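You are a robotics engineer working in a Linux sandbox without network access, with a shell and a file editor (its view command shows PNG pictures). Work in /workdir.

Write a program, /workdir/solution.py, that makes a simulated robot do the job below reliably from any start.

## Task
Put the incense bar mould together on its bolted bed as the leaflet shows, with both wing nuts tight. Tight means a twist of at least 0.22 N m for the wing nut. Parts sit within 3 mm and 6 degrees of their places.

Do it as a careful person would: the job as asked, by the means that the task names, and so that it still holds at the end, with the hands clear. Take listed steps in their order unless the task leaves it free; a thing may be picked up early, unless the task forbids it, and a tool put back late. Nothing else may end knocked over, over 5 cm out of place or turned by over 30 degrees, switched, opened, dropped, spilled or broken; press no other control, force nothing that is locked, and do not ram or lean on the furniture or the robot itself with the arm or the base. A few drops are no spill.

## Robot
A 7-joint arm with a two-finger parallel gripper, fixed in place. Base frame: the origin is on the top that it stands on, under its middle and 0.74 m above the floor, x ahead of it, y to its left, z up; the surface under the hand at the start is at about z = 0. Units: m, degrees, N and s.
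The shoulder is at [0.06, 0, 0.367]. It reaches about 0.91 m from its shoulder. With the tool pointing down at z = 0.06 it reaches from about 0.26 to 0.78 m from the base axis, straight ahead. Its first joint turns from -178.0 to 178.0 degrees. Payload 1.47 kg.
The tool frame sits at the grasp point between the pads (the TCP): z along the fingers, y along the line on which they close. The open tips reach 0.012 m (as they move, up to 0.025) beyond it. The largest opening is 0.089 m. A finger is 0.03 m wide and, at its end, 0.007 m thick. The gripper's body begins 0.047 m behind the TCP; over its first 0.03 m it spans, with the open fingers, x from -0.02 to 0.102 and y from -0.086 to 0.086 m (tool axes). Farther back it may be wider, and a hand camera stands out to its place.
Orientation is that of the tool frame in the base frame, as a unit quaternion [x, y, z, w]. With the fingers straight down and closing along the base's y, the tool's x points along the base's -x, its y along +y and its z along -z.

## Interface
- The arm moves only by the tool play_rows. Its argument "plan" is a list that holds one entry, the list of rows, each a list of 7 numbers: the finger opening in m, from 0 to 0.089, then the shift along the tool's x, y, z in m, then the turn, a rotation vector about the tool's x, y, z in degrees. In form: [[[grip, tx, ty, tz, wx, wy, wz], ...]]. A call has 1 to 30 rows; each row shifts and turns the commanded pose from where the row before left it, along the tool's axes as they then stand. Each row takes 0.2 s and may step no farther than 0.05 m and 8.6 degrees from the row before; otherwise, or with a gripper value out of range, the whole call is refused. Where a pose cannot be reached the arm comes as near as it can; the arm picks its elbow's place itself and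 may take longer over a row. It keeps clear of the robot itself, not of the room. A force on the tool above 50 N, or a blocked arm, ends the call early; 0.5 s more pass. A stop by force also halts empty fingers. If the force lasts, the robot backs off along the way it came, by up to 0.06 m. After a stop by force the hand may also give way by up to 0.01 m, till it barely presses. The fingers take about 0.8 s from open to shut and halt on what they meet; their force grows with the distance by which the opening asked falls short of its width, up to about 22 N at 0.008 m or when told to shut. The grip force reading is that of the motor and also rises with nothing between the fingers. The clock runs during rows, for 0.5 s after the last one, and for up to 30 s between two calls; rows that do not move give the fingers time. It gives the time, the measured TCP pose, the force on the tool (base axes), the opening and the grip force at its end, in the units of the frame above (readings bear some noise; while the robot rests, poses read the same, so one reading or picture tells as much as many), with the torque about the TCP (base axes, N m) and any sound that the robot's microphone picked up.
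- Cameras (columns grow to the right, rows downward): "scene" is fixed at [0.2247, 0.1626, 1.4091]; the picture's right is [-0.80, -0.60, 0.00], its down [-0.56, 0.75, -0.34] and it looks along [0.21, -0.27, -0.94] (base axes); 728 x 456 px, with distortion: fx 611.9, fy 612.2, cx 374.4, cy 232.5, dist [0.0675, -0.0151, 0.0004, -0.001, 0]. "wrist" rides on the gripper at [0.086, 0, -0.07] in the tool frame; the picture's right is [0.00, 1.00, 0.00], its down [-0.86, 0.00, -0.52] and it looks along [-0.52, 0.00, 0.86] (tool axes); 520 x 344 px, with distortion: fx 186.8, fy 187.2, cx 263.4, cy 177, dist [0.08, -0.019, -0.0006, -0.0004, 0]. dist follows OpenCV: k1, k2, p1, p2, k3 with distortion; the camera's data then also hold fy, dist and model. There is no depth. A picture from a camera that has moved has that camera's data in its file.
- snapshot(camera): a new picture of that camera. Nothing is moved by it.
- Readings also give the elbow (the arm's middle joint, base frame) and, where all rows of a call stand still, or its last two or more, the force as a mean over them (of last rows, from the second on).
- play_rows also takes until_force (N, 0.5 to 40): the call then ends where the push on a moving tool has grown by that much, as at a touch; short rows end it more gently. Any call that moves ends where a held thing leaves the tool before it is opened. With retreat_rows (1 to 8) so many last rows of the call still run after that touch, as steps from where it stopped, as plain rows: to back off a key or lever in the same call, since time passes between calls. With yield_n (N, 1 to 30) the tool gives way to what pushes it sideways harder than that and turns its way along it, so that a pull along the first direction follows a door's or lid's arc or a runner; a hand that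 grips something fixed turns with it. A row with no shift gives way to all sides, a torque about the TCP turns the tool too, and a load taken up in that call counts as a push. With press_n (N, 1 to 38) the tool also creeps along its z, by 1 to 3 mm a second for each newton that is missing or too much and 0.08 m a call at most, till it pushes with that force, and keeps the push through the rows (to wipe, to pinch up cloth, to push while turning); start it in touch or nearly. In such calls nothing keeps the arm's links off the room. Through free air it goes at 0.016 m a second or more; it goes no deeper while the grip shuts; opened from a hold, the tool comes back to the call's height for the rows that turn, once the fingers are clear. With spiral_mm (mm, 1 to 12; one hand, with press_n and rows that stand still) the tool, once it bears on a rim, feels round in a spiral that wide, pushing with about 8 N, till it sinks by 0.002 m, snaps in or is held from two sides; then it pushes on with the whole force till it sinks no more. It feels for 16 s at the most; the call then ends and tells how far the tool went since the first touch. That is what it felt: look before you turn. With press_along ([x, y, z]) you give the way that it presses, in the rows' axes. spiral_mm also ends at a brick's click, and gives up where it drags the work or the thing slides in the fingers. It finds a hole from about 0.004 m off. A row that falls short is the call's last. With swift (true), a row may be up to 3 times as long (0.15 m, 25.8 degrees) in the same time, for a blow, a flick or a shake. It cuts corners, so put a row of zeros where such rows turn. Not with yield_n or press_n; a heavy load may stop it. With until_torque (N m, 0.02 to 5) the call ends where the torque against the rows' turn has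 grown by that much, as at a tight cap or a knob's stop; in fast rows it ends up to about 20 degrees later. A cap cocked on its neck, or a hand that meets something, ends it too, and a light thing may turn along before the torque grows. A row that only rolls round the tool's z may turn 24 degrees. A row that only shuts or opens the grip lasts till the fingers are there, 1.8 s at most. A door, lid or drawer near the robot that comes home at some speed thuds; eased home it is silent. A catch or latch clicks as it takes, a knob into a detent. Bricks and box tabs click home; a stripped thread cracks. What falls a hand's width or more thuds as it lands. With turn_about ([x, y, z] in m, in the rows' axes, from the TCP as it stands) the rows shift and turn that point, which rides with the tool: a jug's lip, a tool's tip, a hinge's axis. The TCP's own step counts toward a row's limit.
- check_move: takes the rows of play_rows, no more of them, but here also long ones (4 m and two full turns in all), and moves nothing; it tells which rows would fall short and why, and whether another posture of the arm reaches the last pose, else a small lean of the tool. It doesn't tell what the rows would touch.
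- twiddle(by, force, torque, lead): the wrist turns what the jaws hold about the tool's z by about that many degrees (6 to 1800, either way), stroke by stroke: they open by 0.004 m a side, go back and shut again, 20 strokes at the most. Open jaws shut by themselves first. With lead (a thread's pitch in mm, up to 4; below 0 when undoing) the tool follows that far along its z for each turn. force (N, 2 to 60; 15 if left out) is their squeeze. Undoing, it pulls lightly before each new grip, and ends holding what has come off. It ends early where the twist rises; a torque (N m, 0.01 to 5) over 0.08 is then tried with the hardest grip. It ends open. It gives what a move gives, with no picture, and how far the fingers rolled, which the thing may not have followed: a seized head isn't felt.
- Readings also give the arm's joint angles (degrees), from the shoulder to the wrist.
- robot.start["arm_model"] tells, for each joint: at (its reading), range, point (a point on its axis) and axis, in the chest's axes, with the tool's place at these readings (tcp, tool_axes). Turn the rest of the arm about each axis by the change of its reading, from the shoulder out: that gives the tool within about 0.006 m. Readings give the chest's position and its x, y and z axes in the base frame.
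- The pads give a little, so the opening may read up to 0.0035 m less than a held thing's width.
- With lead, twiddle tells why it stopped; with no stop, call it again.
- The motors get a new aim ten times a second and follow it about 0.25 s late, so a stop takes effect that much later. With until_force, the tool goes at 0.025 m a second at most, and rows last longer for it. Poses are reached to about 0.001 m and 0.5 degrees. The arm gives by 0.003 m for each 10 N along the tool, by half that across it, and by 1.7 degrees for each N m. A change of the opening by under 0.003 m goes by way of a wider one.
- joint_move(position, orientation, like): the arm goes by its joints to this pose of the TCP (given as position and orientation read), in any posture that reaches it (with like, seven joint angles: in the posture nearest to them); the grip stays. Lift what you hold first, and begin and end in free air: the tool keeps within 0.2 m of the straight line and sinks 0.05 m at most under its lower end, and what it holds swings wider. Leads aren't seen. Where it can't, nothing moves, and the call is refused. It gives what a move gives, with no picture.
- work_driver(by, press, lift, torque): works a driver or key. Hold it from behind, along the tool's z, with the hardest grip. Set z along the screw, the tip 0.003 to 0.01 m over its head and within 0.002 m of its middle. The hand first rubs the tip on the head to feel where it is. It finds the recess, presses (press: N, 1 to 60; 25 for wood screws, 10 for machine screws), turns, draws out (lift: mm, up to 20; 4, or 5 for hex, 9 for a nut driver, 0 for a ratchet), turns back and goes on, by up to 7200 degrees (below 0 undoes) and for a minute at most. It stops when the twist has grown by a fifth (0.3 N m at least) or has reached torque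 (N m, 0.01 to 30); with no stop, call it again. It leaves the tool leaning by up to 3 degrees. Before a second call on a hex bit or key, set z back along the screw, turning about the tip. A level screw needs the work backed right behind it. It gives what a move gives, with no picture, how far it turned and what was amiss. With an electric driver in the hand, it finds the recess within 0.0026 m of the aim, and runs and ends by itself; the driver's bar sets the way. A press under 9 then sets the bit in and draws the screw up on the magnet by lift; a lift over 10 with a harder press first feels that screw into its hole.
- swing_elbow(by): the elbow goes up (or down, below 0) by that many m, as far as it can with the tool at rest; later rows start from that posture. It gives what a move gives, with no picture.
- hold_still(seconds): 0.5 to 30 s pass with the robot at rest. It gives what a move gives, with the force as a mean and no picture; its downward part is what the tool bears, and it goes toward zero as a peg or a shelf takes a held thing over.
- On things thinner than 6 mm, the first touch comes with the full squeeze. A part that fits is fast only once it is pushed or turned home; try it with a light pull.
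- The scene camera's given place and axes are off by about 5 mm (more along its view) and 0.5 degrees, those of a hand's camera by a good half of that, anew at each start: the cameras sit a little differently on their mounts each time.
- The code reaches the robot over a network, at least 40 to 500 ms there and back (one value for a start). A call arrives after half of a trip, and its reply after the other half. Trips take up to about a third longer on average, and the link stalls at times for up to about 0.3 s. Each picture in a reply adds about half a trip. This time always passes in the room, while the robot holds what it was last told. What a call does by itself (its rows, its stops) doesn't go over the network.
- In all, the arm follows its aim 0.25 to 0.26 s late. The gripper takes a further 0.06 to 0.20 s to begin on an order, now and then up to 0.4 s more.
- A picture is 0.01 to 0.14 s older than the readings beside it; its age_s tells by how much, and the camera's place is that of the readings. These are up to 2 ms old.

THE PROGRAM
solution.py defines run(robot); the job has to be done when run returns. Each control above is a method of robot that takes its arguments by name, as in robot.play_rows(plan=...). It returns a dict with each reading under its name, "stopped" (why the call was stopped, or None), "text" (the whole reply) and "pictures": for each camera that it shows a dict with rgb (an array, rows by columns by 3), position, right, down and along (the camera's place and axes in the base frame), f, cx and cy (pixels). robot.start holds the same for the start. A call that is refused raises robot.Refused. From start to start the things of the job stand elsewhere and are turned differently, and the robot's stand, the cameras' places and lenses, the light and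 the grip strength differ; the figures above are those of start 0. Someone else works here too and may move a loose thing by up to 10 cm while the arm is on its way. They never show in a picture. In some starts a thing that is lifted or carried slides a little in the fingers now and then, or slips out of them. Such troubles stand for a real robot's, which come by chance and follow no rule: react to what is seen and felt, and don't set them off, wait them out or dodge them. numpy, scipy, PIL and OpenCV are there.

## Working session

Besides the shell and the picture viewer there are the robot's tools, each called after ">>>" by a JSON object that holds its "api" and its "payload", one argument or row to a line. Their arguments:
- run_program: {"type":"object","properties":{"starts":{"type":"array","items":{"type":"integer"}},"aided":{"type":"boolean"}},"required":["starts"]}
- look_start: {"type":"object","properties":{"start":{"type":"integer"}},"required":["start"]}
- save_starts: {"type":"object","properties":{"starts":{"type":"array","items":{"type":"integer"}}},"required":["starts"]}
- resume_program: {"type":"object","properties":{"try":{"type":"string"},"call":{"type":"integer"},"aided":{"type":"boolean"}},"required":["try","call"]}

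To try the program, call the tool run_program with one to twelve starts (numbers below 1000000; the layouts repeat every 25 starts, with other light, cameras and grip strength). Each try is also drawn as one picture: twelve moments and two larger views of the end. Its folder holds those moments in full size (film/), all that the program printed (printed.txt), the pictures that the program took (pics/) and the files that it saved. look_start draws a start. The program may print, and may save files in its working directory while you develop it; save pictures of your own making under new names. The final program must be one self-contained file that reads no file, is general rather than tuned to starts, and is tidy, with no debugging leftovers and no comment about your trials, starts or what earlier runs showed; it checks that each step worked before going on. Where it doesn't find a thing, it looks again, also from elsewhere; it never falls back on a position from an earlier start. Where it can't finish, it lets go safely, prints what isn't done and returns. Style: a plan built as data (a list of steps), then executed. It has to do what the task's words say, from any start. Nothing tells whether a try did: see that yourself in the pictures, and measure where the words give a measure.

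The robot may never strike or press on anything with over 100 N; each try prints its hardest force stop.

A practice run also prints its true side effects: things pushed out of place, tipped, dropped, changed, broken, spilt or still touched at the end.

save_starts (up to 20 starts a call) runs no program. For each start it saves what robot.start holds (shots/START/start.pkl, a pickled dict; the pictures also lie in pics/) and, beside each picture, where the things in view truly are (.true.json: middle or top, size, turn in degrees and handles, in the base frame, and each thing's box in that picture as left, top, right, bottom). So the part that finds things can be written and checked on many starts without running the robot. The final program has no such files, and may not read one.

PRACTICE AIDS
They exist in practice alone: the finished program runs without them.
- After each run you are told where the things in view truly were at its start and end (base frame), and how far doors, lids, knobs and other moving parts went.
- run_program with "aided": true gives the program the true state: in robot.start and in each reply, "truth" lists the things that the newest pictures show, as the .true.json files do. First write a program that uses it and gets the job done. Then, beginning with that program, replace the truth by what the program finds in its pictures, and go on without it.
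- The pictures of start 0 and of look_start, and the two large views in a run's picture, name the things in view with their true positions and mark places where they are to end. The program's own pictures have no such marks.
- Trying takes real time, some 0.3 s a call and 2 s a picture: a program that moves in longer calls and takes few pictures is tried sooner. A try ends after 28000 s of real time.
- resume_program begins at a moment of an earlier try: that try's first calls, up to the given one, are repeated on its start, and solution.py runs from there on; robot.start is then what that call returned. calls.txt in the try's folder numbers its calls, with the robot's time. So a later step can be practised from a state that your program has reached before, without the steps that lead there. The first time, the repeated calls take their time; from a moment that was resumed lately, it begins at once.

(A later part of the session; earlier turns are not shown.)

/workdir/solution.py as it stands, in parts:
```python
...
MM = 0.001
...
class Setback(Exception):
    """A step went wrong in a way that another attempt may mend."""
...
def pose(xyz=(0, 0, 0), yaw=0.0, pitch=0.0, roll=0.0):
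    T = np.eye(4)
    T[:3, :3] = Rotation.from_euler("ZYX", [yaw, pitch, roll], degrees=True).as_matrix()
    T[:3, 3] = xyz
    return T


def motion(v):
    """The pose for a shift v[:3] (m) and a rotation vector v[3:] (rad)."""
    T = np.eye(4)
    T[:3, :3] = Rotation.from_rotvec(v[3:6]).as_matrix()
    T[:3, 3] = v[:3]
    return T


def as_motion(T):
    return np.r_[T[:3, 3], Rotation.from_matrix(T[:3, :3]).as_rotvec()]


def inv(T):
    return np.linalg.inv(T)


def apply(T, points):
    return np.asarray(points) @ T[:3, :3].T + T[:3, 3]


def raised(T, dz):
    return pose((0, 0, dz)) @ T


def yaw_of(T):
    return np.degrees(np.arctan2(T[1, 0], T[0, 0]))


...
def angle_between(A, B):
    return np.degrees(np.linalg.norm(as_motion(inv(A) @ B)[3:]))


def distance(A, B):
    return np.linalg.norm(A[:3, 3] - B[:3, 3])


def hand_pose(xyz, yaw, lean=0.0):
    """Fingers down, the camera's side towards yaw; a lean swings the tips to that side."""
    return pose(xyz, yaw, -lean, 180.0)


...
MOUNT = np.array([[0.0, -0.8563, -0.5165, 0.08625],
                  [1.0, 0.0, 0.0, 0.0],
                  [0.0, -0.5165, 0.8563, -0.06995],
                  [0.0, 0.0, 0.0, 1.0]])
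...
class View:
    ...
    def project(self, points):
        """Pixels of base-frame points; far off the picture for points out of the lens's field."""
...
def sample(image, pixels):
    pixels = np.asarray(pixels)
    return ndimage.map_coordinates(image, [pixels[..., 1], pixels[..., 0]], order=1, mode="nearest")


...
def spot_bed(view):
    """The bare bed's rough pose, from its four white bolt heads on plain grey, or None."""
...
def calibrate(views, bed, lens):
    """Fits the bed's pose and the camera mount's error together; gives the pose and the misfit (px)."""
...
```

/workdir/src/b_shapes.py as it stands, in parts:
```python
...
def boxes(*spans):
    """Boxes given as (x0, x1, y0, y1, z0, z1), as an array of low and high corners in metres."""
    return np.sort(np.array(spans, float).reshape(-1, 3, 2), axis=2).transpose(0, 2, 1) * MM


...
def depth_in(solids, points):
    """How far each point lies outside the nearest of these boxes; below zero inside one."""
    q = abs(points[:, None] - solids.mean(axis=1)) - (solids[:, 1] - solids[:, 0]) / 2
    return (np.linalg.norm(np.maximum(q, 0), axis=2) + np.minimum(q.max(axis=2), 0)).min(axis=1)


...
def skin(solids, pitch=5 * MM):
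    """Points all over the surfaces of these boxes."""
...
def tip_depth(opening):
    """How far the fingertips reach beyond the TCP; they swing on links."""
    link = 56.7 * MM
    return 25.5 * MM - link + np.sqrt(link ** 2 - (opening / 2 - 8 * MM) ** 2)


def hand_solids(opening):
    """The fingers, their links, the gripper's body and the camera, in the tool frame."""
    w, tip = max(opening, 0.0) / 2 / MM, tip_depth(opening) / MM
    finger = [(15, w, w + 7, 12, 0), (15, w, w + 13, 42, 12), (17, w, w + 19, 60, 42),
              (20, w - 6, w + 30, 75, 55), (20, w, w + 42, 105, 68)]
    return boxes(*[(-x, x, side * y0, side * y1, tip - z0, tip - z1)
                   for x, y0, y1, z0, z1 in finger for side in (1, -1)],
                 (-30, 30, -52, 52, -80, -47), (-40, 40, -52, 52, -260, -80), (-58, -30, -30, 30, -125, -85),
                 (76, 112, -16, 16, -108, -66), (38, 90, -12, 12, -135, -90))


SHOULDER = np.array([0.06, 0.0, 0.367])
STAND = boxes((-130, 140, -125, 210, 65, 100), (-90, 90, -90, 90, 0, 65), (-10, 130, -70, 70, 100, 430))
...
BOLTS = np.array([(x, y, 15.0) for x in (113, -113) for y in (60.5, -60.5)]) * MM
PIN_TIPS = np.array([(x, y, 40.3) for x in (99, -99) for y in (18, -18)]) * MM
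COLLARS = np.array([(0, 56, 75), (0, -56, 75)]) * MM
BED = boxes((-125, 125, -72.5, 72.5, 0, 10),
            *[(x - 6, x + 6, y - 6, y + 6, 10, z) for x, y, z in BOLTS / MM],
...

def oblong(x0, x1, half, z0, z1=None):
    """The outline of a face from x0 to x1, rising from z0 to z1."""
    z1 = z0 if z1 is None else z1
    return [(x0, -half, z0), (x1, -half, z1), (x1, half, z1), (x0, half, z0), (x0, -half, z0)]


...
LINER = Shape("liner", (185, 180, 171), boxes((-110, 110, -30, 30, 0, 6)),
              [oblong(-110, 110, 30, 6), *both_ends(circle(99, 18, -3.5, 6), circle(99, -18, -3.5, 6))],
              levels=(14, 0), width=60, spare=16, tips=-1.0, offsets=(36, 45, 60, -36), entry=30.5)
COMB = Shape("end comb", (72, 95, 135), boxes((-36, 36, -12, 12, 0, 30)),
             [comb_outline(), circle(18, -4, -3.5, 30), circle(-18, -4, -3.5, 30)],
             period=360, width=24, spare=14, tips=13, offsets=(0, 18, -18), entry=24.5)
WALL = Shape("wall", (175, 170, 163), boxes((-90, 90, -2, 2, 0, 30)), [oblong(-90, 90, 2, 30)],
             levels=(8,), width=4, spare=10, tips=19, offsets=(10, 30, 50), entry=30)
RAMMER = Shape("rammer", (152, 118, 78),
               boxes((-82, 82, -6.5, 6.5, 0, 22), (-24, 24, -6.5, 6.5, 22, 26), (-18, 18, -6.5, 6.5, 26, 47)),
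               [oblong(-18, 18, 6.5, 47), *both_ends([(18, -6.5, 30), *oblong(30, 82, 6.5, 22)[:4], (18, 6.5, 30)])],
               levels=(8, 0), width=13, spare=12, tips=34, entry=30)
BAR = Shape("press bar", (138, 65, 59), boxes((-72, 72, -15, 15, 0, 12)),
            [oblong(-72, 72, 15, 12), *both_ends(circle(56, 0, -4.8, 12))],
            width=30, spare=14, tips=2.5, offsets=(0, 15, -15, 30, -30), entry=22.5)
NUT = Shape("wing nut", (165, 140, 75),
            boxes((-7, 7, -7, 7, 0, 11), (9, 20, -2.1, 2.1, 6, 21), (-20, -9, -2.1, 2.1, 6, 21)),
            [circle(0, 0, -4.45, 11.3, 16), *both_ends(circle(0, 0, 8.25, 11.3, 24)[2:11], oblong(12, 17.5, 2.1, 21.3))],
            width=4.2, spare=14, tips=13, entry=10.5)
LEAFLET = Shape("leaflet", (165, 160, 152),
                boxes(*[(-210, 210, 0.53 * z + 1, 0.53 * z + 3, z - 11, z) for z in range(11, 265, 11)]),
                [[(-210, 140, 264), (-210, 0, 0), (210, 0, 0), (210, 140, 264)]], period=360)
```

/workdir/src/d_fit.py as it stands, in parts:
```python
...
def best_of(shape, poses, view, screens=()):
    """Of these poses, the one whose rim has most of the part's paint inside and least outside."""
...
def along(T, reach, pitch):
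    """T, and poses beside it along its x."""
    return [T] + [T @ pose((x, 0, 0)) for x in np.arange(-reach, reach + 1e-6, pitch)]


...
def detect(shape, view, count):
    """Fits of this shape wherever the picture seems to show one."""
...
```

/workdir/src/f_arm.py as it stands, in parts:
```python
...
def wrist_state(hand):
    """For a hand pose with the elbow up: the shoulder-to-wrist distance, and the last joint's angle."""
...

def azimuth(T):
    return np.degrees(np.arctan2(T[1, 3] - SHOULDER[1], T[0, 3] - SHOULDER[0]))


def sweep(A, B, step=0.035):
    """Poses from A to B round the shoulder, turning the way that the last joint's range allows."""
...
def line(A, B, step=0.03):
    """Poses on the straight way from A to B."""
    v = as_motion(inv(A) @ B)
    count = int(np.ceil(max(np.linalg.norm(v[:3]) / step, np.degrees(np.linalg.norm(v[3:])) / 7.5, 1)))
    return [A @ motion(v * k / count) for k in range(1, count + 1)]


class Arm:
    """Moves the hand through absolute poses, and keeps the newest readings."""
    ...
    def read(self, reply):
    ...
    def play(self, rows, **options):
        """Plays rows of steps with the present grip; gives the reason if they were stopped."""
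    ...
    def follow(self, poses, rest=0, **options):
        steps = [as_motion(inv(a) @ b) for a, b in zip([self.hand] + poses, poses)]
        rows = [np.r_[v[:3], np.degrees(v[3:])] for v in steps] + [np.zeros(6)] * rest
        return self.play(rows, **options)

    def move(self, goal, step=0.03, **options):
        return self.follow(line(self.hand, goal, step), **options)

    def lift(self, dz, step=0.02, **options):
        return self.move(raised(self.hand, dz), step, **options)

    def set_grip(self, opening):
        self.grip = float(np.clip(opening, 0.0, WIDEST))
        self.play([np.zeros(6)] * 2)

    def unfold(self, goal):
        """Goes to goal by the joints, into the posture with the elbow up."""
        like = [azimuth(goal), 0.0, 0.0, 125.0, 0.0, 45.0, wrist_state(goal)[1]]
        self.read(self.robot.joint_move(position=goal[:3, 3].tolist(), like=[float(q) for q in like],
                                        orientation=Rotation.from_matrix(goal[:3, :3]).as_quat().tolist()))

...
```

View /tmp/m.png

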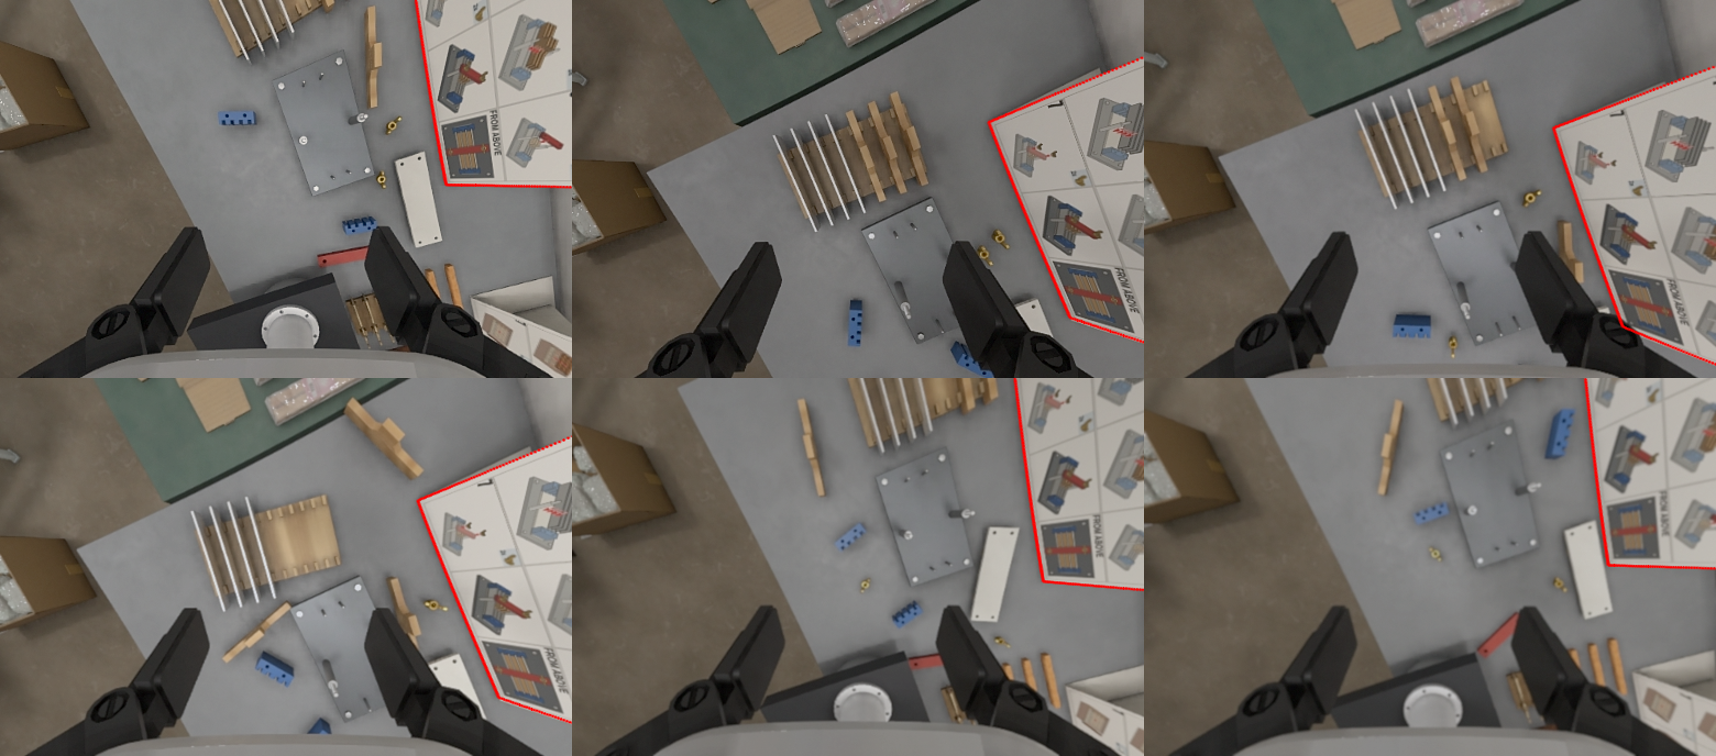

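```bash
cd /workdir && python - <<'E'
p='/workdir/src/b_shapes.py'
s=open(p).read()
s=s.replace("finger = [(15, w, w + 7, 12, 0), (15, w, w + 13, 42, 12),","finger = [(15, w, w + 7, 15, 0), (15, w, w + 13, 42, 15),")
a=s.index('BED = boxes'); b=s.index('def oblong')
s=s[:a]+'''PLATE = boxes((-125, 125, -72.5, 72.5, 0, 10))
POSTS = boxes(*[(x - 6, x + 6, y - 6, y + 6, 10, z) for x, y, z in BOLTS / MM],
              *[(x - 2.5, x + 2.5, y - 2.5, y + 2.5, 10, z) for x, y, z in PIN_TIPS / MM],
              *[(-7.5, 7.5, y - 7.5, y + 7.5, 10, z) for _, y, z in COLLARS / MM],
              *[(-4, 4, y - 4, y + 4, z, 97.5) for _, y, z in COLLARS / MM])


'''+s[b:]
open(p,'w').write(s)

p='/workdir/src/f_arm.py'
s=open(p).read()
s=s.replace('''def azimuth(T):''','''def strain(hand):
    """0 for a pose that the arm reaches with ease, growing towards its limits and infinite beyond."""
    span, roll = wrist_state(hand)
    if not 0.17 < span < 0.642 or abs(roll) > 163:
        return np.inf
    return 60 * max(0.22 - span, span - 0.60, 0) + max(abs(roll) - 120, 0) / 20


def gaze(target, height, yaw, lean=0.0):
    """The hand pose from which the camera, at this height, shows the target clear of the fingers."""
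    hand = hand_pose((0, 0, 0), yaw, lean)
    ray = hand[:3, :3] @ [-0.3, 0, 1]
    hand[:3, 3] = target + ray * (height - target[2]) / ray[2] - (hand @ MOUNT)[:3, 3]
    return hand


def overhead(target, height):
    """A gaze with the camera's side away from the robot, leaning as the distance needs."""
    radius = np.linalg.norm(target[:2] - SHOULDER[:2])
    return gaze(target, height, azimuth(pose(target)), np.interp(radius, [0.15, 0.35, 0.55, 0.8], [-5, 15, 20, 38]))


def azimuth(T):''')
s=s.replace('''    def set_grip(self''','''    def settle(self, goal, point=(0, 0, 0)):
        """Brings a point of the hand level over its goal. The arm stops on a grid, so it goes by whole steps."""
        for _ in range(4):
            turn = np.degrees(as_motion(inv(self.hand) @ goal)[3:])
            turn = np.where(abs(turn) > 0.33, np.round(turn * 2) / 2, 0)
            aim = self.hand @ motion(np.r_[0, 0, 0, np.radians(turn)])
            shift = (apply(goal, point) - apply(aim, point)) / MM
            shift = np.where(abs(shift) > [0.6, 0.6, 1.2], np.round(shift), 0)
            if not turn.any() and not shift.any():
                return
            if self.move(pose(shift * MM) @ aim, rest=1):
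                raise Setback("the hand met something")

    def set_grip(self''')
open(p,'w').write(s)
E
cat > src/g_bench.py <<'E'
# ---------------------------------------------------------------- the bench

STOCK = {LINER: 1, COMB: 2, WALL: 4, RAMMER: 3, BAR: 1, NUT: 2}
STATIONS = ([(0, 0), (-0.25, 0), (0.28, 0)],
            [(-0.25, -0.14), (0, -0.14), (0.33, -0.14), (0.3, 0.15), (0, 0.15), (-0.2, 0.1)])
SURE = 0.8


@dataclass(eq=False)
class Part:
    shape: Shape
    pose: np.ndarray
    seat: np.ndarray = None     # its seat, once it is in it
    held: np.ndarray = None     # its pose in the hand, while it is held


def overlap(shape, A, B):
    """Whether two parts of this shape would share some room."""
    return depth_in(shape.solids, apply(inv(A) @ B, shape.skin)).min() < 0.5 * MM


class Bench:
    """What is known of the bed and the things around it, and the way through them."""

    def __init__(self, arm):
        self.arm = arm
        self.bed = None
        self.parts = []
        self.fixtures = [(skin(STAND, 12 * MM), 10 * MM)]

    def loose(self, shape):
        return [part for part in self.parts if part.shape is shape and part.seat is None]

    def screens(self, part):
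        """The things that may hide this part."""
        near = [other for other in self.parts if other is not part and distance(other.pose, part.pose) < 0.2]
        return [(self.bed, POSTS)] + [(other.pose, other.shape.solids) for other in near]

    def gaps(self, solids, T, skip=None):
        """The gaps between boxes at the pose T and each thing near them, the table first."""
        corners = np.array([np.where(pick, high, low) for low, high in solids for pick in np.ndindex(2, 2, 2)])
        gaps = [apply(T, corners)[:, 2].min()]
        low, high = corners.min(axis=0) - 0.04, corners.max(axis=0) + 0.04
        things = [(apply(part.pose, part.shape.skin), 0) for part in self.parts if part is not skip]
        for points, pad in self.fixtures + things:
            points = apply(inv(T), points)
            points = points[((points > low) & (points < high)).all(axis=1)]
            if len(points):
                gaps.append(depth_in(solids, points).min() - pad)
        return np.array(gaps)

    def travel(self, goal, load=None):
        """Takes the hand up, over and down to the goal, as low as the things in the way allow."""
        arm = self.arm
        hand = hand_solids(max(arm.grip, arm.opening))

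        def free(T):
            room = self.gaps(hand, T, load).min()
            if load:
                room = min(room, self.gaps(load.shape.solids, T @ load.held, load).min())
            return room > 14 * MM

        lowest = max(arm.hand[2, 3], goal[2, 3])
        for height in (0, *np.arange(min(arm.hand[2, 3], goal[2, 3]) + 0.02, max(lowest, 0.4), 0.02)):
            start, end = (raised(T, max(height - T[2, 3], 0)) for T in (arm.hand, goal))
            across = sweep(start, end)
            if all(free(T) for T in [start] + across):
                break
        up = line(arm.hand, start) + [start] if distance(arm.hand, start) else []
        down = [end] + line(end, goal, 0.02) if distance(end, goal) else []
        stopped = arm.follow(up + across + down, rest=1)
        if not stopped and distance(arm.hand, goal) > 6 * MM:
            stopped = arm.move(goal, rest=1)
        if stopped or distance(arm.hand, goal) > 6 * MM or angle_between(arm.hand, goal) > 3:
            raise Setback(f"the hand did not get there ({stopped or 'out of reach'})")

    def view_of(self, x, y, height=0.40):
        self.travel(overhead(apply(self.bed, (x, y, 0)), height))
        return self.arm.look()

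    def find_bed(self):
        """Looks round from high up until two pictures agree on the bed; gives the pictures."""
        arm = self.arm
        arm.lift(max(0.38 - arm.hand[2, 3], 0))
        rounds = itertools.product((0.41, 0.55, 0.3), (-20, 35, -45, 60, 10, -80, 95))
        for count, (radius, bearing) in enumerate(rounds):
            goal = overhead(apply(pose(SHOULDER * [1, 1, 0], bearing), (radius, 0, 0)), 0.48)
            if count == 0:
                arm.unfold(goal)
            arm.follow(sweep(arm.hand, goal), rest=1)
            first = arm.look()
            guess = spot_bed(first)
            if guess is not None:
                arm.follow(sweep(arm.hand, overhead(guess[:3, 3], 0.41)), rest=1)
                second = arm.look()
                self.bed = spot_bed(second)
                if self.bed is not None and distance(self.bed, guess) < 0.02:
                    return [first, second]
        raise Setback("the bed is not to be seen")

    def take_stock(self):
        """Finds the bed, the leaflet and the parts, and calibrates the camera on the bed."""
        arm, lens = self.arm, self.arm.lens
        views = self.find_bed()
        table = apply(self.bed, [(x * MM, y * MM, 0) for x in range(-200, 200, 10) for y in range(-200, 200, 10)])
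        lens.gain = 100 / np.median(sample(views[1].raw, views[1].project(table)), axis=0)
        views += [self.view_of(x, y) for x, y in STATIONS[0][1:]]
        self.bed, _ = calibrate(views, self.bed, lens)
        leaflets = [found for view in views for found in detect(LEAFLET, view, 2) if found.seen > 0.3]
        if leaflets:
            leaflet = max(leaflets, key=lambda found: found.match)
            self.fixtures.append((apply(leaflet.pose, LEAFLET.skin), 8 * MM))
        close = []
        for turn, height in ((130, 0.26), (45, 0.22), (-45, 0.3), (-130, 0.24)):
            self.travel(gaze(self.bed[:3, 3], height, azimuth(self.bed) + turn))
            close.append(arm.look())
        self.bed, misfit = calibrate(views + close, self.bed, lens)
        if misfit > 0.6:
            raise Setback("the pictures do not agree on the bed")
        self.fixtures += [(apply(self.bed, skin(solids, 4 * MM)), 0) for solids in (PLATE, POSTS)]
        for shape in STOCK:
            self.gather(shape, views[1:])

    def gather(self, shape, views):
        """Adds the parts of this shape that the pictures show and that are not known yet."""
        fits = [found for view in views for found in detect(shape, view, STOCK[shape] + 2)]
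        for found in sorted(fits, key=lambda found: -found.match - 0.2 * found.seen):
            known = [part for part in self.parts if part.shape is shape]
            x, y, _ = apply(inv(self.bed), found.pose[:3, 3])
            if (len(known) < STOCK[shape] and found.match > SURE and found.seen > 0.6
                    and -0.44 < x < 0.55 and abs(y) < 0.4
                    and not any(overlap(shape, part.pose, found.pose) for part in known)):
                self.parts.append(Part(shape, found.pose))

    def search(self, shape):
        """Looks from one place after another until a loose part of this shape is known."""
        for x, y in itertools.chain(*STATIONS):
            if self.loose(shape):
                return
            self.gather(shape, [self.view_of(x, y)])
        if not self.loose(shape):
            raise Setback(f"no {shape.name} is to be seen")


E
cat > src/h_work.py <<'E'
# ---------------------------------------------------------------- taking and fitting parts

IN_HAND = np.array([3 * MM, 0.7 * MM, 1.0 * MM, 0.005, 0.02, 0.008])
IN_SEAT = np.array([3 * MM, 3 * MM, 2 * MM, 0.03, 0.03, 0.03])
NUDGES = [(0, 0), (1, 0), (-1, 0), (0, 1), (0, -1), (2, 0), (-2, 0), (1, 1), (-1, -1), (1, -1), (-1, 1)]


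def grasps(shape):
    """The ways to hold a part, as (cost, pose of the hand in the part's frame), the plainest first."""
    ways = []
    for lean, (rank, offset), flip in itertools.product((0, 15, -15, 30, -30, 45), enumerate(shape.offsets), (0, 180)):
        dip = 15 * np.sin(np.radians(lean))
        tips = hand_pose(np.array([offset + dip, 0, shape.tips + abs(dip)]) * MM, 0, lean)
        ways.append((abs(lean) / 12 + 0.3 * rank, pose(yaw=flip) @ tips @ pose((0, 0, -tip_depth(shape.width * MM)))))
    return sorted(ways, key=lambda way: way[0])


class Fitter:
    """Takes parts from the bench and puts them in their seats."""

    def __init__(self, arm, bench):
        self.arm, self.bench = arm, bench

    def effort(self, hand, part):
        """How awkward it is to come down to this pose with the fingers round the part."""
        cost = max(strain(hand), strain(raised(hand, 0.06)))
        if cost < np.inf:
            shape = part.shape
            for opening, height in ((0, 0), (1, 0), (1, 0.015), (1, 0.035), (1, 0.06)):
                solids = hand_solids((shape.width + opening * shape.spare) * MM)
                gaps = self.bench.gaps(solids, raised(hand, height), part) / MM
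                if gaps.min() < 0.9:
                    return np.inf
                cost += (np.maximum(7 - gaps, 0) ** 2).sum() / 25
        return cost

    def choose(self, parts, seats):
        """The best (part, grasp, seat, drop): drop is how far over the seat the fingers have to let go."""
        best, least = None, np.inf
        for base, grasp in grasps(parts[0].shape):
            if base >= least:
                break
            cost, part = min(((self.effort(part.pose @ grasp, part), part) for part in parts), key=lambda way: way[0])
            for seat in seats if base + cost < least else ():
                for drop in np.arange(0, 0.62 * part.shape.entry, 2) * MM:
                    total = base + cost + drop / (3 * MM) + self.effort(raised(seat @ grasp, drop), part)
                    if total < least:
                        best, least = (part, grasp, seat, drop), total
                    if total < np.inf:
                        break
        return best

    def check_place(self, part):
        """Fits a lying part anew in a new picture; forgets it if it is no longer there."""
        view, screens = self.arm.look(), self.bench.screens(part)
        guess = best_of(part.shape, along(part.pose, 6 * MM, 1 * MM), view, screens)
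        found = fit(part.shape, guess, [view], reach=5, screens=screens)
        if found.match < 0.6:
            self.bench.parts.remove(part)
            raise Setback(f"the {part.shape.name} is not where it was")
        part.pose = found.pose

    def check_hold(self, part):
        """Fits the held part anew, since it may have slid in the fingers."""
        arm, shape = self.arm, part.shape
        if arm.opening < (shape.width - 3.6) * MM:
            raise Setback(f"the {shape.name} has slipped out")
        view = arm.look()
        found = fit(shape, arm.hand @ part.held, [view], IN_HAND, reach=5)
        part.pose, part.held = found.pose, inv(arm.hand) @ found.pose

    def take(self, part, grasp):
        arm, shape = self.arm, part.shape
        arm.grip = (shape.width + shape.spare) * MM
        over = shape.size[2] - shape.tips * MM + 5 * MM
        self.bench.travel(raised(part.pose @ grasp, over + 0.04))
        self.check_place(part)
        arm.move(raised(part.pose @ grasp, over), step=0.015, rest=1)
        self.check_place(part)
        goal = part.pose @ grasp
        arm.settle(raised(goal, over))
        arm.lift(goal[2, 3] - arm.hand[2, 3], until_force=5)
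        if arm.hand[2, 3] > goal[2, 3] + 3 * MM:
            raise Setback(f"the fingers met something beside the {shape.name}")
        arm.settle(goal)
        arm.set_grip(0)
        if not -3.6 < arm.opening / MM - shape.width < 1.5:
            raise Setback(f"the fingers missed the {shape.name}")
        off = as_motion(grasp @ inv(arm.hand) @ part.pose)
        part.held = inv(grasp) @ motion(off * [1, 0, 1, 0, 1, 0])
        arm.lift(0.014, step=0.005)

    def hover(self, part, seat):
        """Holds the part just over its pins, slots or studs."""
        height = part.shape.entry * MM + 2.5 * MM
        self.arm.move(raised(seat, height) @ inv(part.held), step=0.01, rest=1)
        self.check_hold(part)
        self.arm.settle(raised(seat, height) @ inv(part.held), part.held[:3, 3])

    def lower(self, part, seat, drop):
        """Feels the part down towards its seat, a little at a time; tells whether it got there."""
        arm = self.arm
        free = arm.force
        floor = drop - 0.7 * MM
        for height in [*np.arange(part.shape.entry * MM - 5 * MM, floor + 4 * MM, -9 * MM), floor]:
            error = (raised(seat, height) - arm.hand @ part.held)[:3, 3] / MM
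            push = arm.force - free
            side = np.where(abs(push) > 3, np.sign(push), np.where(abs(error) > 1.1, np.sign(error), 0))
            stopped = arm.move(pose(np.r_[side[:2], error[2]] * MM) @ arm.hand, until_force=5)
            if stopped or arm.force[2] - free[2] > 10:
                break
        return ((arm.hand @ part.held) - seat)[2, 3] < drop + 2 * MM

    def insert(self, part, seat, drop):
        arm = self.arm
        self.bench.travel(raised(seat, part.shape.entry * MM + 0.02) @ inv(part.held), part)
        self.check_hold(part)
        for nudge in NUDGES:
            aim = seat @ pose(np.r_[nudge, 0] * MM)
            self.hover(part, aim)
            if self.lower(part, aim, drop):
                return
            arm.lift((seat - arm.hand @ part.held)[2, 3] + part.shape.entry * MM + 2.5 * MM, step=0.01)
        raise Setback(f"the {part.shape.name} does not go in")

    def let_go(self, part):
        part.pose, part.held = self.arm.hand @ part.held, None
        self.arm.set_grip((part.shape.width + part.shape.spare) * MM)

    def check_seat(self, part, seat):
        """Looks at the part from two heights, and tells whether it sits in its seat."""
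        views = []
        for rise in (0.025, 0.05):
            self.arm.lift(rise, step=0.0125, rest=1)
            views.append(self.arm.look())
        found = fit(part.shape, seat, views, IN_SEAT, screens=self.bench.screens(part))
        part.pose = found.pose
        return found.match > 0.5 and distance(found.pose, seat) < 2 * MM and angle_between(found.pose, seat) < 3

    def fit_part(self, shape, seat):
        bench = self.bench
        bench.search(shape)
        seat = bench.bed @ seat
        choice = self.choose(bench.loose(shape), [seat @ pose(yaw=yaw) for yaw in range(0, 360, shape.period)])
        if choice is None:
            raise Setback(f"there is no way to take the {shape.name}")
        part, grasp, seat, drop = choice
        self.take(part, grasp)
        self.insert(part, seat, drop)
        self.let_go(part)
        part.seat = seat
        return self.check_seat(part, seat)


def seat_at(x, y, z, yaw=0):
    return pose(np.array([x, y, z]) * MM, yaw)


PLAN = [(LINER, seat_at(0, 0, 10)),
        (COMB, seat_at(95, 0, 16, 90)), (COMB, seat_at(-95, 0, 16, -90)),
        *[(WALL, seat_at(0, y, 16)) for y in (-27, -9, 9, 27)],
        *[(RAMMER, seat_at(0, y, 16)) for y in (-18, 18, 0)],
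        (BAR, seat_at(0, 0, 75, 90))]


E
cat > dev/hooks.py <<'E'
import pickle,time as _t,traceback,os
LOG=open('log.txt','w',buffering=1); VIEWS=[]; NCALL=[0]; TRUTH=[None]; BENCH=[None]
np.set_printoptions(precision=1,suppress=True,linewidth=200)
def say(*a): print(*a,file=LOG)
def fm(T): 
    v=as_motion(T); return '%s %s'%(np.round(v[:3]*1000,1),np.round(np.degrees(v[3:]),1))
class Spy:
    def __init__(s,r): s.r=r; s.start=r.start
    def __getattr__(s,n):
        def f(**k):
            o=getattr(s.r,n)(**k); NCALL[0]+=1
            if 'truth' in o: TRUTH[0]=o['truth']
            if 'position' in o:
                snd=[l for l in o['text'].split('\n') if l.split(':')[0] not in ('time_s','position','orientation','ft_force','ft_torque','width','finger_force','joint angles','elbow','chest position','chest axes',"joints allow a turn about the tool's z of") and not l.startswith('ft_')]
                rows=np.array(k['plan'][0]) if 'plan' in k else np.zeros((1,7))
                say('  #%d t%.0f %s n%d d%s r%s'%(NCALL[0],o['time_s'],n[:4],len(rows),np.round(rows[:,1:4].sum(0)*1000,1),np.round(rows[:,4:].sum(0),1)),{a:b for a,b in k.items() if a not in('plan','position','orientation','like')} or '',
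                    'p',np.round(np.array(o['position'])*1000,1),'F',o['ft_force'],'T',o['ft_torque'],'w%.1f'%(o['width']*1000),'J',np.round(o['joint angles']).astype(int),*[l[:150] for l in snd])
            return o
        return f
_look=Arm.look
def look(s):
    v=_look(s); v.n=NCALL[0]; VIEWS.append((NCALL[0],v.raw.astype(np.uint8),v.given,v.focus,v.centre,v.dist,v.opening,TRUTH[0])); return v
Arm.look=look
FITS=[]
_fit=fit
def fit(shape,T,views,spread=ON_TABLE,reach=4.0,screens=()):
    f=_fit(shape,T,views,spread,reach,screens)
    if sys._getframe(1).f_code.co_name not in('detect',):
        say('  fit',sys._getframe(1).f_code.co_name,shape.name,[v.n for v in views],'m%.2f s%.2f'%(f.match,f.seen),'moved',fm(inv(T)@f.pose))
        FITS.append((sys._getframe(1).f_code.co_name,shape.name,[v.n for v in views],T,f.pose,f.match,f.seen))
    return f
import sys
def trace(cls,*names):
    for n in names:
        def mk(n,g):
            def f(s,*a,**k):
                say(n,*[x.name if isinstance(x,Shape) else x.shape.name for x in a if isinstance(x,(Shape,Part))]); t=_t.process_time()
                try: r=g(s,*a,**k)
                except Setback as e: say('SETBACK in',n,e); raise
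                if n=='choose' and r: say('  chose',np.round(r[0].pose[:3,3]*1000),'grasp',np.round(r[1][:3,3]*1000),'lean %.0f'%np.degrees(np.arccos(min(1,-r[1][2,2]))),'drop',r[3]*1000,'span/roll',[np.round(np.multiply(wrist_state(T@r[1]),[1000,1])) for T in(r[0].pose,r[2])],'cpu %.1f'%(_t.process_time()-t))
                elif isinstance(r,(bool,np.bool_)): say('  ->',n,r)
                return r
            return f
        if hasattr(cls,n): setattr(cls,n,mk(n,getattr(cls,n)))
def dump(arm,bench,tag=None):
    st=dict(bed=bench.bed,fixtures=bench.fixtures,parts=[(p.shape.name,p.pose,p.seat,p.held) for p in bench.parts],err=arm.lens.error,gain=arm.lens.gain,bias=arm.bias,grip=arm.grip,n=NCALL[0])
    if tag is not None: pickle.dump(st,open('state_%s.pkl'%tag,'wb')); say('STATE',tag,'after call',NCALL[0])
    else: pickle.dump((st,VIEWS,FITS),open('views.pkl','wb'))
def restore(arm,bench,path):
    st=pickle.load(open(path,'rb')); S={s.name:s for s in STOCK}
    bench.bed=st['bed']; bench.fixtures=st['fixtures']; bench.parts=[Part(S[n],p,s,h) for n,p,s,h in st['parts']]
    arm.lens.error=st['err']; arm.lens.gain=st['gain']; arm.bias=st['bias']; arm.looks=8; arm.grip=st['grip']; NCALL[0]=st['n']
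    if 'position' in arm.robot.start: arm.read(arm.robot.start)
E
cat > dev/tail1.py <<'E'
trace(Fitter,'choose','take','insert','hover','lower','let_go','check_seat','fit_part')
def run(robot):
    arm=Arm(Spy(robot)); bench=Bench(arm); fitter=Fitter(arm,bench)
    try:
        bench.take_stock(); say([(p.shape.name,np.round(p.pose[:3,3]*1000),round(yaw_of(p.pose))) for p in bench.parts])
        for k,(shape,seat) in enumerate(PLAN):
            arm.play([np.zeros(6)]); dump(arm,bench,k)
            for attempt in range(2):
                try: print(k,shape.name,fitter.fit_part(shape,seat)); break
                except Setback as e:
                    print(k,e)
                    if arm.opening>.002 and arm.grip==0 or attempt: return
                    arm.lift(.04)
        arm.play([np.zeros(6)]); dump(arm,bench,len(PLAN))
    except Exception: traceback.print_exc()
    finally: dump(arm,bench)
E
cat > mk.sh <<'E'
#!/bin/sh
cd /workdir; cat src/[a-y]_*.py "$@" > solution.py; (cd /tmp; PYTHONPATH=/workdir python -B -c "import solution")
E
chmod +x mk.sh; ./mk.sh dev/hooks.py dev/tail1.py
```

```text
Traceback (most recent call last):
  File "<string>", line 1, in <module>
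    import solution
  File "/workdir/solution.py", line 10, in <module>
    import cv2
ModuleNotFoundError: No module named 'cv2'
```

>>> {"api": "run_program", "payload": {
  "starts": [5],
  "aided": true
}}

```text
start 5: the program ran to its end; ended at 216 s after 142 calls; force stops 0; side effects: mould comb is still touched; picture: runs/010_start5/film.png
truly, at the start (base frame, m): mould liner middle [0.165, -0.375, 0.017], turned 180.0 degrees; end comb middle [0.449, -0.101, 0.015], turned 69.0 degrees; end comb middle [0.221, -0.138, 0.015], turned 179.0 degrees; mould wall middle [0.635, -0.075, 0.023], turned 176.0 degrees; mould wall middle [0.633, -0.106, 0.023], turned 176.0 degrees; mould wall middle [0.631, -0.137, 0.023], turned 176.0 degrees; mould wall middle [0.629, -0.168, 0.023], turned 176.0 degrees; rammer middle [0.626, -0.206, 0.032], turned 176.0 degrees; rammer middle [0.624, -0.246, 0.032], turned 176.0 degrees; rammer middle [0.621, -0.286, 0.032], turned 176.0 degrees; press bar middle [0.064, -0.259, 0.006], turned -154.0 degrees; wing nut middle [0.36, -0.069, 0.011], turned 148.0 degrees; wing nut middle [0.54, -0.359, 0.011], turned 153.0 degrees; parts rack middle [0.628, -0.18, 0.009], turned 176.0 degrees
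truly, at the end (base frame, m): mould liner middle [0.385, -0.219, 0.015], turned 180.0 degrees; end comb middle [0.449, -0.101, 0.015], turned 69.0 degrees; end comb middle [0.478, -0.221, 0.057], turned 0.0 degrees; mould wall middle [0.635, -0.075, 0.023], turned 176.0 degrees; mould wall middle [0.633, -0.106, 0.023], turned 176.0 degrees; mould wall middle [0.631, -0.137, 0.023], turned 176.0 degrees; mould wall middle [0.629, -0.168, 0.023], turned 176.0 degrees; rammer middle [0.626, -0.206, 0.032], turned 176.0 degrees; rammer middle [0.624, -0.246, 0.032], turned 176.0 degrees; rammer middle [0.621, -0.286, 0.032], turned 176.0 degrees; press bar middle [0.064, -0.259, 0.006], turned -154.0 degrees; wing nut middle [0.36, -0.069, 0.011], turned 148.0 degrees; wing nut middle [0.54, -0.359, 0.011], turned 153.0 degrees; parts rack middle [0.628, -0.18, 0.009], turned 176.0 degrees; mould leaflet middle [0.385, -0.534, 0.133], turned 180.0 degrees; liner rest middle [0.165, -0.375, 0.007], turned -180.0 degrees
truly, parts that move: brown mailer right inner wall turns from 90 (shut) to 0 (open) degrees: -0 at the start, -0 to -0 on the way, -0 at the end
0 liner True
1 the end comb is not where it was
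1 the end comb does not go in
```

```bash
cd /workdir && sed -i 's#(cd /tmp; PYTHONPATH=/workdir python -B -c "import solution")#(cd /tmp; PYTHONPATH=$PYTHONPATH:/workdir python -B -c "import solution")#' mk.sh; sed -n 8,95p runs/010_start5/log.txt | cut -c1-210
```

```text
  #13 t30 play n13 d[ -5.5 -18.1  40.6] r[ 0.2  0.2 84.9]  p [ 364.9 -223.   150.1] F [0.6, 0.1, -0.7] T [0.01, -0.01, -0.03] w88.8 J [-18   3 -18 148   2  29 -49]
  #15 t34 play n14 d[ 16.4  -9.2 -80.2] r[-0.  -0.  90.2]  p [ 385.6 -223.2  229.8] F [0.2, 0.0, 0.5] T [-0.04, 0.01, -0.02] w88.8 J [-19  -6 -16 141  -2  45  47]
  #17 t37 play n13 d[-11.3  -7.4  59.6] r[-0.2  0.3 84.7]  p [ 400.7 -216.   170.8] F [-0.3, 0.3, 0.7] T [-0.02, 0.02, -0.03] w88.8 J [-19   4 -14 142   1  35 131]
[('liner', array([ 165., -374.,   14.]), 0), ('end comb', array([ 448., -101.,   -0.]), 159), ('end comb', array([ 220., -138.,   -0.]), -91), ('wall', array([ 630., -137.,    8.]), 176), ('wall', array([634., 
  #19 t61 play n1 d[0. 0. 0.] r[0. 0. 0.]  p [ 400.8 -215.9  171. ] F [0.3, -0.4, -0.8] T [0.01, 0.02, -0.02] w88.8 J [-19   4 -14 142   1  35 131] mean force: [-0.21, 0.11, -0.03]
STATE 0 after call 19
fit_part liner
choose
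  chose [ 165. -374.   14.] grasp [45.  0. 20.] lean 0 drop 2.0 span/roll [array([338., -68.]), array([365., -31.])] cpu 5.2
take liner
  #20 t71 play n23 d[ 82.6 115.2  85. ] r[   0.1   -0.  -164.3]  p [ 212.5 -375.3   85.3] F [-1.0, 0.6, -0.1] T [-0.01, 0.0, 0.01] w76.0 J [-65  18  -3 142   2  20 -70]
  fit check_place liner [21] m0.99 s1.00 moved [ 0.1 -0.9 -0. ] [-0.  -0.  -0.1]
  #22 t73 play n4 d[-2.4 -0.1 39.2] r[-0.3  0.3  0.3]  p [ 209.5 -375.2   45.7] F [0.0, 0.2, 0.6] T [-0.01, -0.01, -0.02] w76.0 J [-66  26  -2 141   4  13 -71]
  fit check_place liner [23] m1.00 s0.69 moved [-0.  0. -0.] [ 0.  0. -0.]
  #24 t74 play n2 d[1. 0. 0.] r[0. 0. 0.]  p [ 209.5 -375.2   45.9] F [0.6, -0.5, -0.3] T [-0.03, -0.05, 0.01] w76.0 J [-66  26  -2 141   4  13 -71]
  #25 t76 play n1 d[-0.  -0.  11.8] r[ 0.  0. -0.] {'until_force': 5} p [ 210.5 -374.9   34.5] F [-0.2, -1.0, -0.2] T [-0.02, 0.03, -0.01] w76.0 J [-66  28  -1 141   4  11 -71]
  #26 t78 play n2 d[0. 0. 0.] r[0. 0. 0.]  p [ 210.5 -374.8   34.5] F [0.6, 0.2, 0.3] T [0.04, -0.02, -0.02] w59.8 J [-66  28  -1 141   4  11 -71] mean force: [-0.07, 0.04, 0.08]
  #27 t79 play n3 d[  0.1  -0.  -14. ] r[0. 0. 0.]  p [ 208.4 -376.7   47.3] F [-0.5, 0.5, -1.5] T [0.01, -0.04, 0.0] w59.8 J [-66  25  -2 141   4  13 -71]
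insert liner
  #28 t84 play n20 d[ 221.8 -157.4  -32.6] r[ 0.  -0.  -0.2]  p [ 431.  -218.1   80.5] F [0.7, -0.6, -0.6] T [0.01, -0.04, -0.04] w59.8 J [-41  22   9 137  -9  21 -24]
  fit check_hold liner [29] m0.96 s0.54 moved [-0.3 -0.2 -0.6] [ 0.  -0.  -0.2]
hover liner
  #30 t85 play n3 d[-0.3  1.3 16.8] r[ 0.1  0.1 -0. ]  p [ 429.7 -218.9   64.6] F [0.3, 0.7, -1.2] T [0.0, -0.03, 0.03] w59.8 J [-40  25   8 137 -10  19 -23]
  fit check_hold liner [31] m0.96 s0.54 moved [ 0. -0. -0.] [-0. -0. -0.]
  #32 t87 play n2 d[1. 0. 0.] r[-0.  0. -0.]  p [ 431.8 -219.6   64. ] F [0.5, 0.2, -1.3] T [0.01, 0.02, 0.0] w59.8 J [-40  25   8 136 -10  19 -23]
  #33 t88 play n2 d[-1. -0. -0.] r[ 0.  0. -0.]  p [ 430.3 -219.7   63.9] F [-0.1, -0.1, -0.4] T [-0.02, 0.0, 0.0] w59.8 J [-40  25   8 136 -10  19 -23]
lower liner
  #34 t89 play n1 d[-0.  -0.   7.6] r[ 0.  0. -0.] {'until_force': 5} p [ 429.9 -219.9   56.7] F [0.3, -0.2, 0.0] T [0.02, -0.01, 0.04] w59.8 J [-40  26   7 136 -11  18 -23]
  #35 t90 play n1 d[-0.  -0.   9.4] r[ 0.  0. -0.] {'until_force': 5} p [ 430.2 -219.7   47.5] F [0.6, 0.6, -1.0] T [-0.03, -0.03, -0.01] w59.8 J [-39  28   7 136 -11  16 -23]
  #36 t91 play n1 d[-0.  -0.   9.2] r[ 0.  0. -0.] {'until_force': 5} p [ 429.9 -219.5   37.7] F [1.0, -0.3, -0.9] T [0.02, -0.06, 0.0] w59.8 J [-38  30   6 135 -12  15 -22]
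  #37 t92 play n1 d[-0.  -0.   5.6] r[ 0.  0. -0.] {'until_force': 5} p [ 431.1 -219.2   33.3] F [0.4, 0.0, 0.4] T [0.06, -0.02, 0.01] w59.8 J [-38  31   6 135 -12  15 -22] stopped in row 1: the force on the to
  -> lower True
let_go liner
  #38 t94 play n2 d[0. 0. 0.] r[0. 0. 0.]  p [ 431.1 -219.2   33.3] F [0.1, 0.0, -0.6] T [0.01, 0.02, 0.0] w76.1 J [-38  31   6 135 -12  15 -22] mean force: [0.21, -0.21, -0.08]
check_seat liner
  #39 t95 play n3 d[  0.1   0.  -25. ] r[-0.  0. -0.]  p [ 431.2 -219.    58.3] F [0.1, 0.0, 1.0] T [-0.01, 0.01, -0.02] w76.1 J [-39  26   7 136 -10  18 -23]
  #41 t97 play n6 d[  0.1   0.  -50. ] r[ 0. -0.  0.]  p [ 430.4 -218.9  109.2] F [-0.3, -0.2, -0.5] T [0.0, -0.03, 0.0] w76.1 J [-42  17  10 137  -7  26 -26]
  fit check_seat liner [40, 42] m0.98 s0.86 moved [0.6 0.2 1.8] [-0.2  0.2 -0.1]
  -> check_seat True
  -> fit_part True
  #43 t98 play n1 d[0. 0. 0.] r[0. 0. 0.]  p [ 430.3 -218.9  109. ] F [0.4, 0.0, -0.3] T [-0.01, -0.02, 0.01] w76.1 J [-42  17  10 137  -7  26 -26] mean force: [-0.08, 0.09, 0.28]
STATE 1 after call 43
fit_part end comb
choose
  chose [ 448. -101.   -0.] grasp [-0. -0. 38.] lean 0 drop 0.0 span/roll [array([335.,   6.]), array([402.,  62.])] cpu 0.1
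take end comb
  #44 t100 play n5 d[   3.  -118.     8.6] r[-0.  -0.2 21. ]  p [ 449.2 -101.6  100.3] F [0.0, 0.2, -0.2] T [0.04, -0.01, 0.02] w38.3 J [-24  15   9 143  -7  22  11]
  fit check_place end comb [45] m0.93 s1.00 moved [ 0.1  0.7 -0. ] [ 0.   0.  -0.1]
  #46 t102 play n4 d[-0.6 -0.2 39.6] r[ 0.1 -0.   0.3]  p [ 448.6 -102.    59.4] F [-0.1, 0.3, 0.5] T [-0.01, -0.04, -0.01] w38.3 J [-22  23   6 142  -9  15  13]
  fit check_place end comb [47] m0.42 s1.00 moved [-0.1  0.1 -0. ] [-0.   0.   0.1]
SETBACK in take the end comb is not where it was
SETBACK in fit_part the end comb is not where it was
  #48 t104 play n3 d[ -0.1   0.  -40. ] r[ 0.  0. -0.]  p [ 446.9 -100.7   98.1] F [-0.3, 0.3, -0.8] T [-0.01, -0.01, 0.0] w38.3 J [-24  15   8 144  -6  21  11]
fit_part end comb
choose
  chose [ 220. -138.   -0.] grasp [ 5.  0. 42.] lean 30 drop 0.0 span/roll [array([254.,  36.]), array([ 368., -101.])] cpu 0.5
take end comb
  #49 t109 play n21 d[-87.8 208.3  -5. ] r[ 17.5 -25.6  68.9]  p [ 221.6 -142.8  104.8] F [0.4, 0.5, -0.1] T [-0.02, -0.02, -0.02] w38.3 J [-45   3 -10 159  25  46  14]
  fit check_place end comb [50] m0.88 s1.00 moved [-0.1 -0.3 -0. ] [ 0.  -0.  -0.3]
  #51 t111 play n4 d[20.7  0.8 34.7] r[ 0.  -0.   0.3]  p [ 221.6 -143.5   65.4] F [0.0, -0.7, 0.2] T [-0.01, 0.0, 0.0] w37.9 J [-48  13  -5 158  31  39   9]
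  fit check_place end comb [52] m0.93 s1.00 moved [ 0.1 -0.1 -0. ] [ 0. -0.  0.]
  #53 t113 play n2 d[ 0.  1. -0.] r[ 0.5  0.  -0. ]  p [ 221.  -144.4   65.5] F [0.3, 0.3, 0.0] T [-0.01, -0.01, -0.01] w38.4 J [-48  13  -6 157  32  39   8]
  #54 t114 play n2 d[-0.9  0.   0.5] r[ 0.  0. -0.]  p [ 220.8 -142.9   65.4] F [0.7, -0.1, 0.0] T [0.03, -0.02, -0.01] w38.4 J [-48  13  -6 158  32  39   8]
  #55 t115 play n2 d[11.5  0.1 19.8] r[ 0.  0. -0.] {'until_force': 5} p [ 221.5 -143.3   41.7] F [0.9, 0.4, -0.5] T [0.0, -0.03, -0.02] w38.4 J [-49  19  -4 156  36  35   4]
  #56 t116 play n2 d[ 0.  1. -0.] r[-0.  0.  0.]  p [ 220.1 -143.5   43. ] F [-0.3, 0.5, -0.1] T [0.0, 0.04, 0.03] w38.4 J [-49  19  -4 156  36  35   4]
  #57 t118 play n2 d[0. 0. 0.] r[0. 0. 0.]  p [ 220.2 -143.5   43. ] F [0.0, -0.3, 0.7] T [0.0, 0.02, -0.01] w23.8 J [-49  19  -4 156  36  35   4] mean force: [0.11, 0.0, 0.03]
  #58 t119 play n3 d[ -7.   -0.  -12.1] r[-0.  0. -0.]  p [ 221.2 -144.2   56.4] F [-0.2, -0.3, -0.4] T [-0.03, 0.0, 0.03] w23.8 J [-48  15  -5 157  34  37   6]
insert end comb
  #59 t127 play n30 d[130.8 -12.8 -90.3] r[ -37.9   11.  -141.3]  p [ 419.7 -207.5  136.5] F [0.0, 0.2, -0.9] T [0.03, -0.02, 0.0] w23.8 J [-27  10   1 143 -39  27 -42]
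  #60 t130 play n11 d[34.3 55.9 28.9] r[ -6.3 -11.1 -37.9]  p [ 478.7 -215.3  103. ] F [-0.1, 0.1, -0.7] T [0.02, -0.02, 0.03] w23.8 J [-23  23   3 131 -67  32 -50]
  fit check_hold end comb [61] m0.38 s0.78 moved [-0.1 -0.5  0. ] [ 0.1 -0.1  0. ]
hover end comb
  #62 t131 play n3 d[ 9.6  0.7 14.4] r[0.  0.3 0.1]  p [ 480.  -212.3   86.1] F [-0.8, -0.3, -0.9] T [-0.06, 0.03, 0.0] w23.8 J [-22  26   2 130 -69  31 -47]
  fit check_hold end comb [63] m0.38 s0.78 moved [-0. -0. -0.] [ 0.1 -0.   0. ]
  #64 t133 play n2 d[-1.7 -1.   1. ] r[-0. -0. -0.]  p [ 479.5 -215.    86.6] F [-0.5, -0.1, -1.2] T [-0.01, -0.03, -0.02] w23.8 J [-23  26   2 130 -69  31 -48]
  #65 t134 play n2 d[-0.  0.  0.] r[0.5 0.  0. ]  p [ 479.2 -215.7   86.2] F [0.0, 0.0, -1.9] T [0.02, 0.01, 0.0] w23.8 J [-23  26   2 129 -68  32 -49]
  #66 t135 play n2 d[ 0.9 -0.  -0.5] r[-0.5 -0.  -0. ]  p [ 479.1 -214.5   86. ] F [0.2, 0.3, -1.7] T [-0.01, 0.05, 0.0] w23.8 J [-23  26   2 130 -68  31 -49]
  #67 t136 play n2 d[0. 0. 0.] r[-0.  -0.5  0. ]  p [ 479.1 -214.4   85.5] F [1.1, -0.2, -0.9] T [-0.02, 0.0, 0.03] w23.8 J [-22  26   2 130 -69  31 -47]
lower end comb
  #68 t137 play n1 d[ 3.7 -0.   6.3] r[-0. -0.  0.] {'until_force': 5} p [ 479.3 -214.3   79.2] F [1.9, 0.1, -1.3] T [0.03, -0.1, -0.02] w23.8 J [-22  27   2 129 -70  31 -46]
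  #69 t138 play n1 d[ 5.1 -0.   8.7] r[ 0.  0. -0.] {'until_force': 5} p [ 479.4 -214.    69.3] F [1.4, 0.4, -0.4] T [0.03, -0.04, -0.04] w23.8 J [-22  29   1 129 -72  30 -44]
  #70 t140 play n1 d[ 5.7 -0.   9.8] r[ 0.  0. -0.] {'until_force': 5} p [ 479.5 -214.8   60.7] F [0.2, -0.9, 0.5] T [0.02, 0.04, -0.01] w23.8 J [-22  31   1 128 -73  30 -43] stopped in row 1: the force on the 
  -> lower False
  #71 t141 play n3 d[-12.6   0.  -21.6] r[-0. -0.  0.]  p [ 478.5 -212.6   85.4] F [0.6, -0.6, -0.6] T [-0.03, 0.01, -0.03] w23.8 J [-22  26   2 130 -69  32 -47]
hover end comb
  #72 t142 play n2 d[-0.8  0.8  0.1] r[-0.1  0.1  0. ]  p [ 480.4 -213.9   86. ] F [0.0, -0.7, -2.0] T [-0.01, -0.01, 0.0] w23.8 J [-22  26   2 130 -69  32 -48]
  fit check_hold end comb [73] m0.39 s0.78 moved [0.1 0.  0. ] [ 0.1 -0.1  0. ]
  #74 t143 play n2 d[ 0.9 -1.  -0.5] r[-0. -0.  0.]  p [ 479.8 -213.3   85.6] F [-0.3, 0.6, -2.2] T [-0.02, -0.02, -0.03] w23.8 J [-22  26   2 130 -69  31 -48]
```

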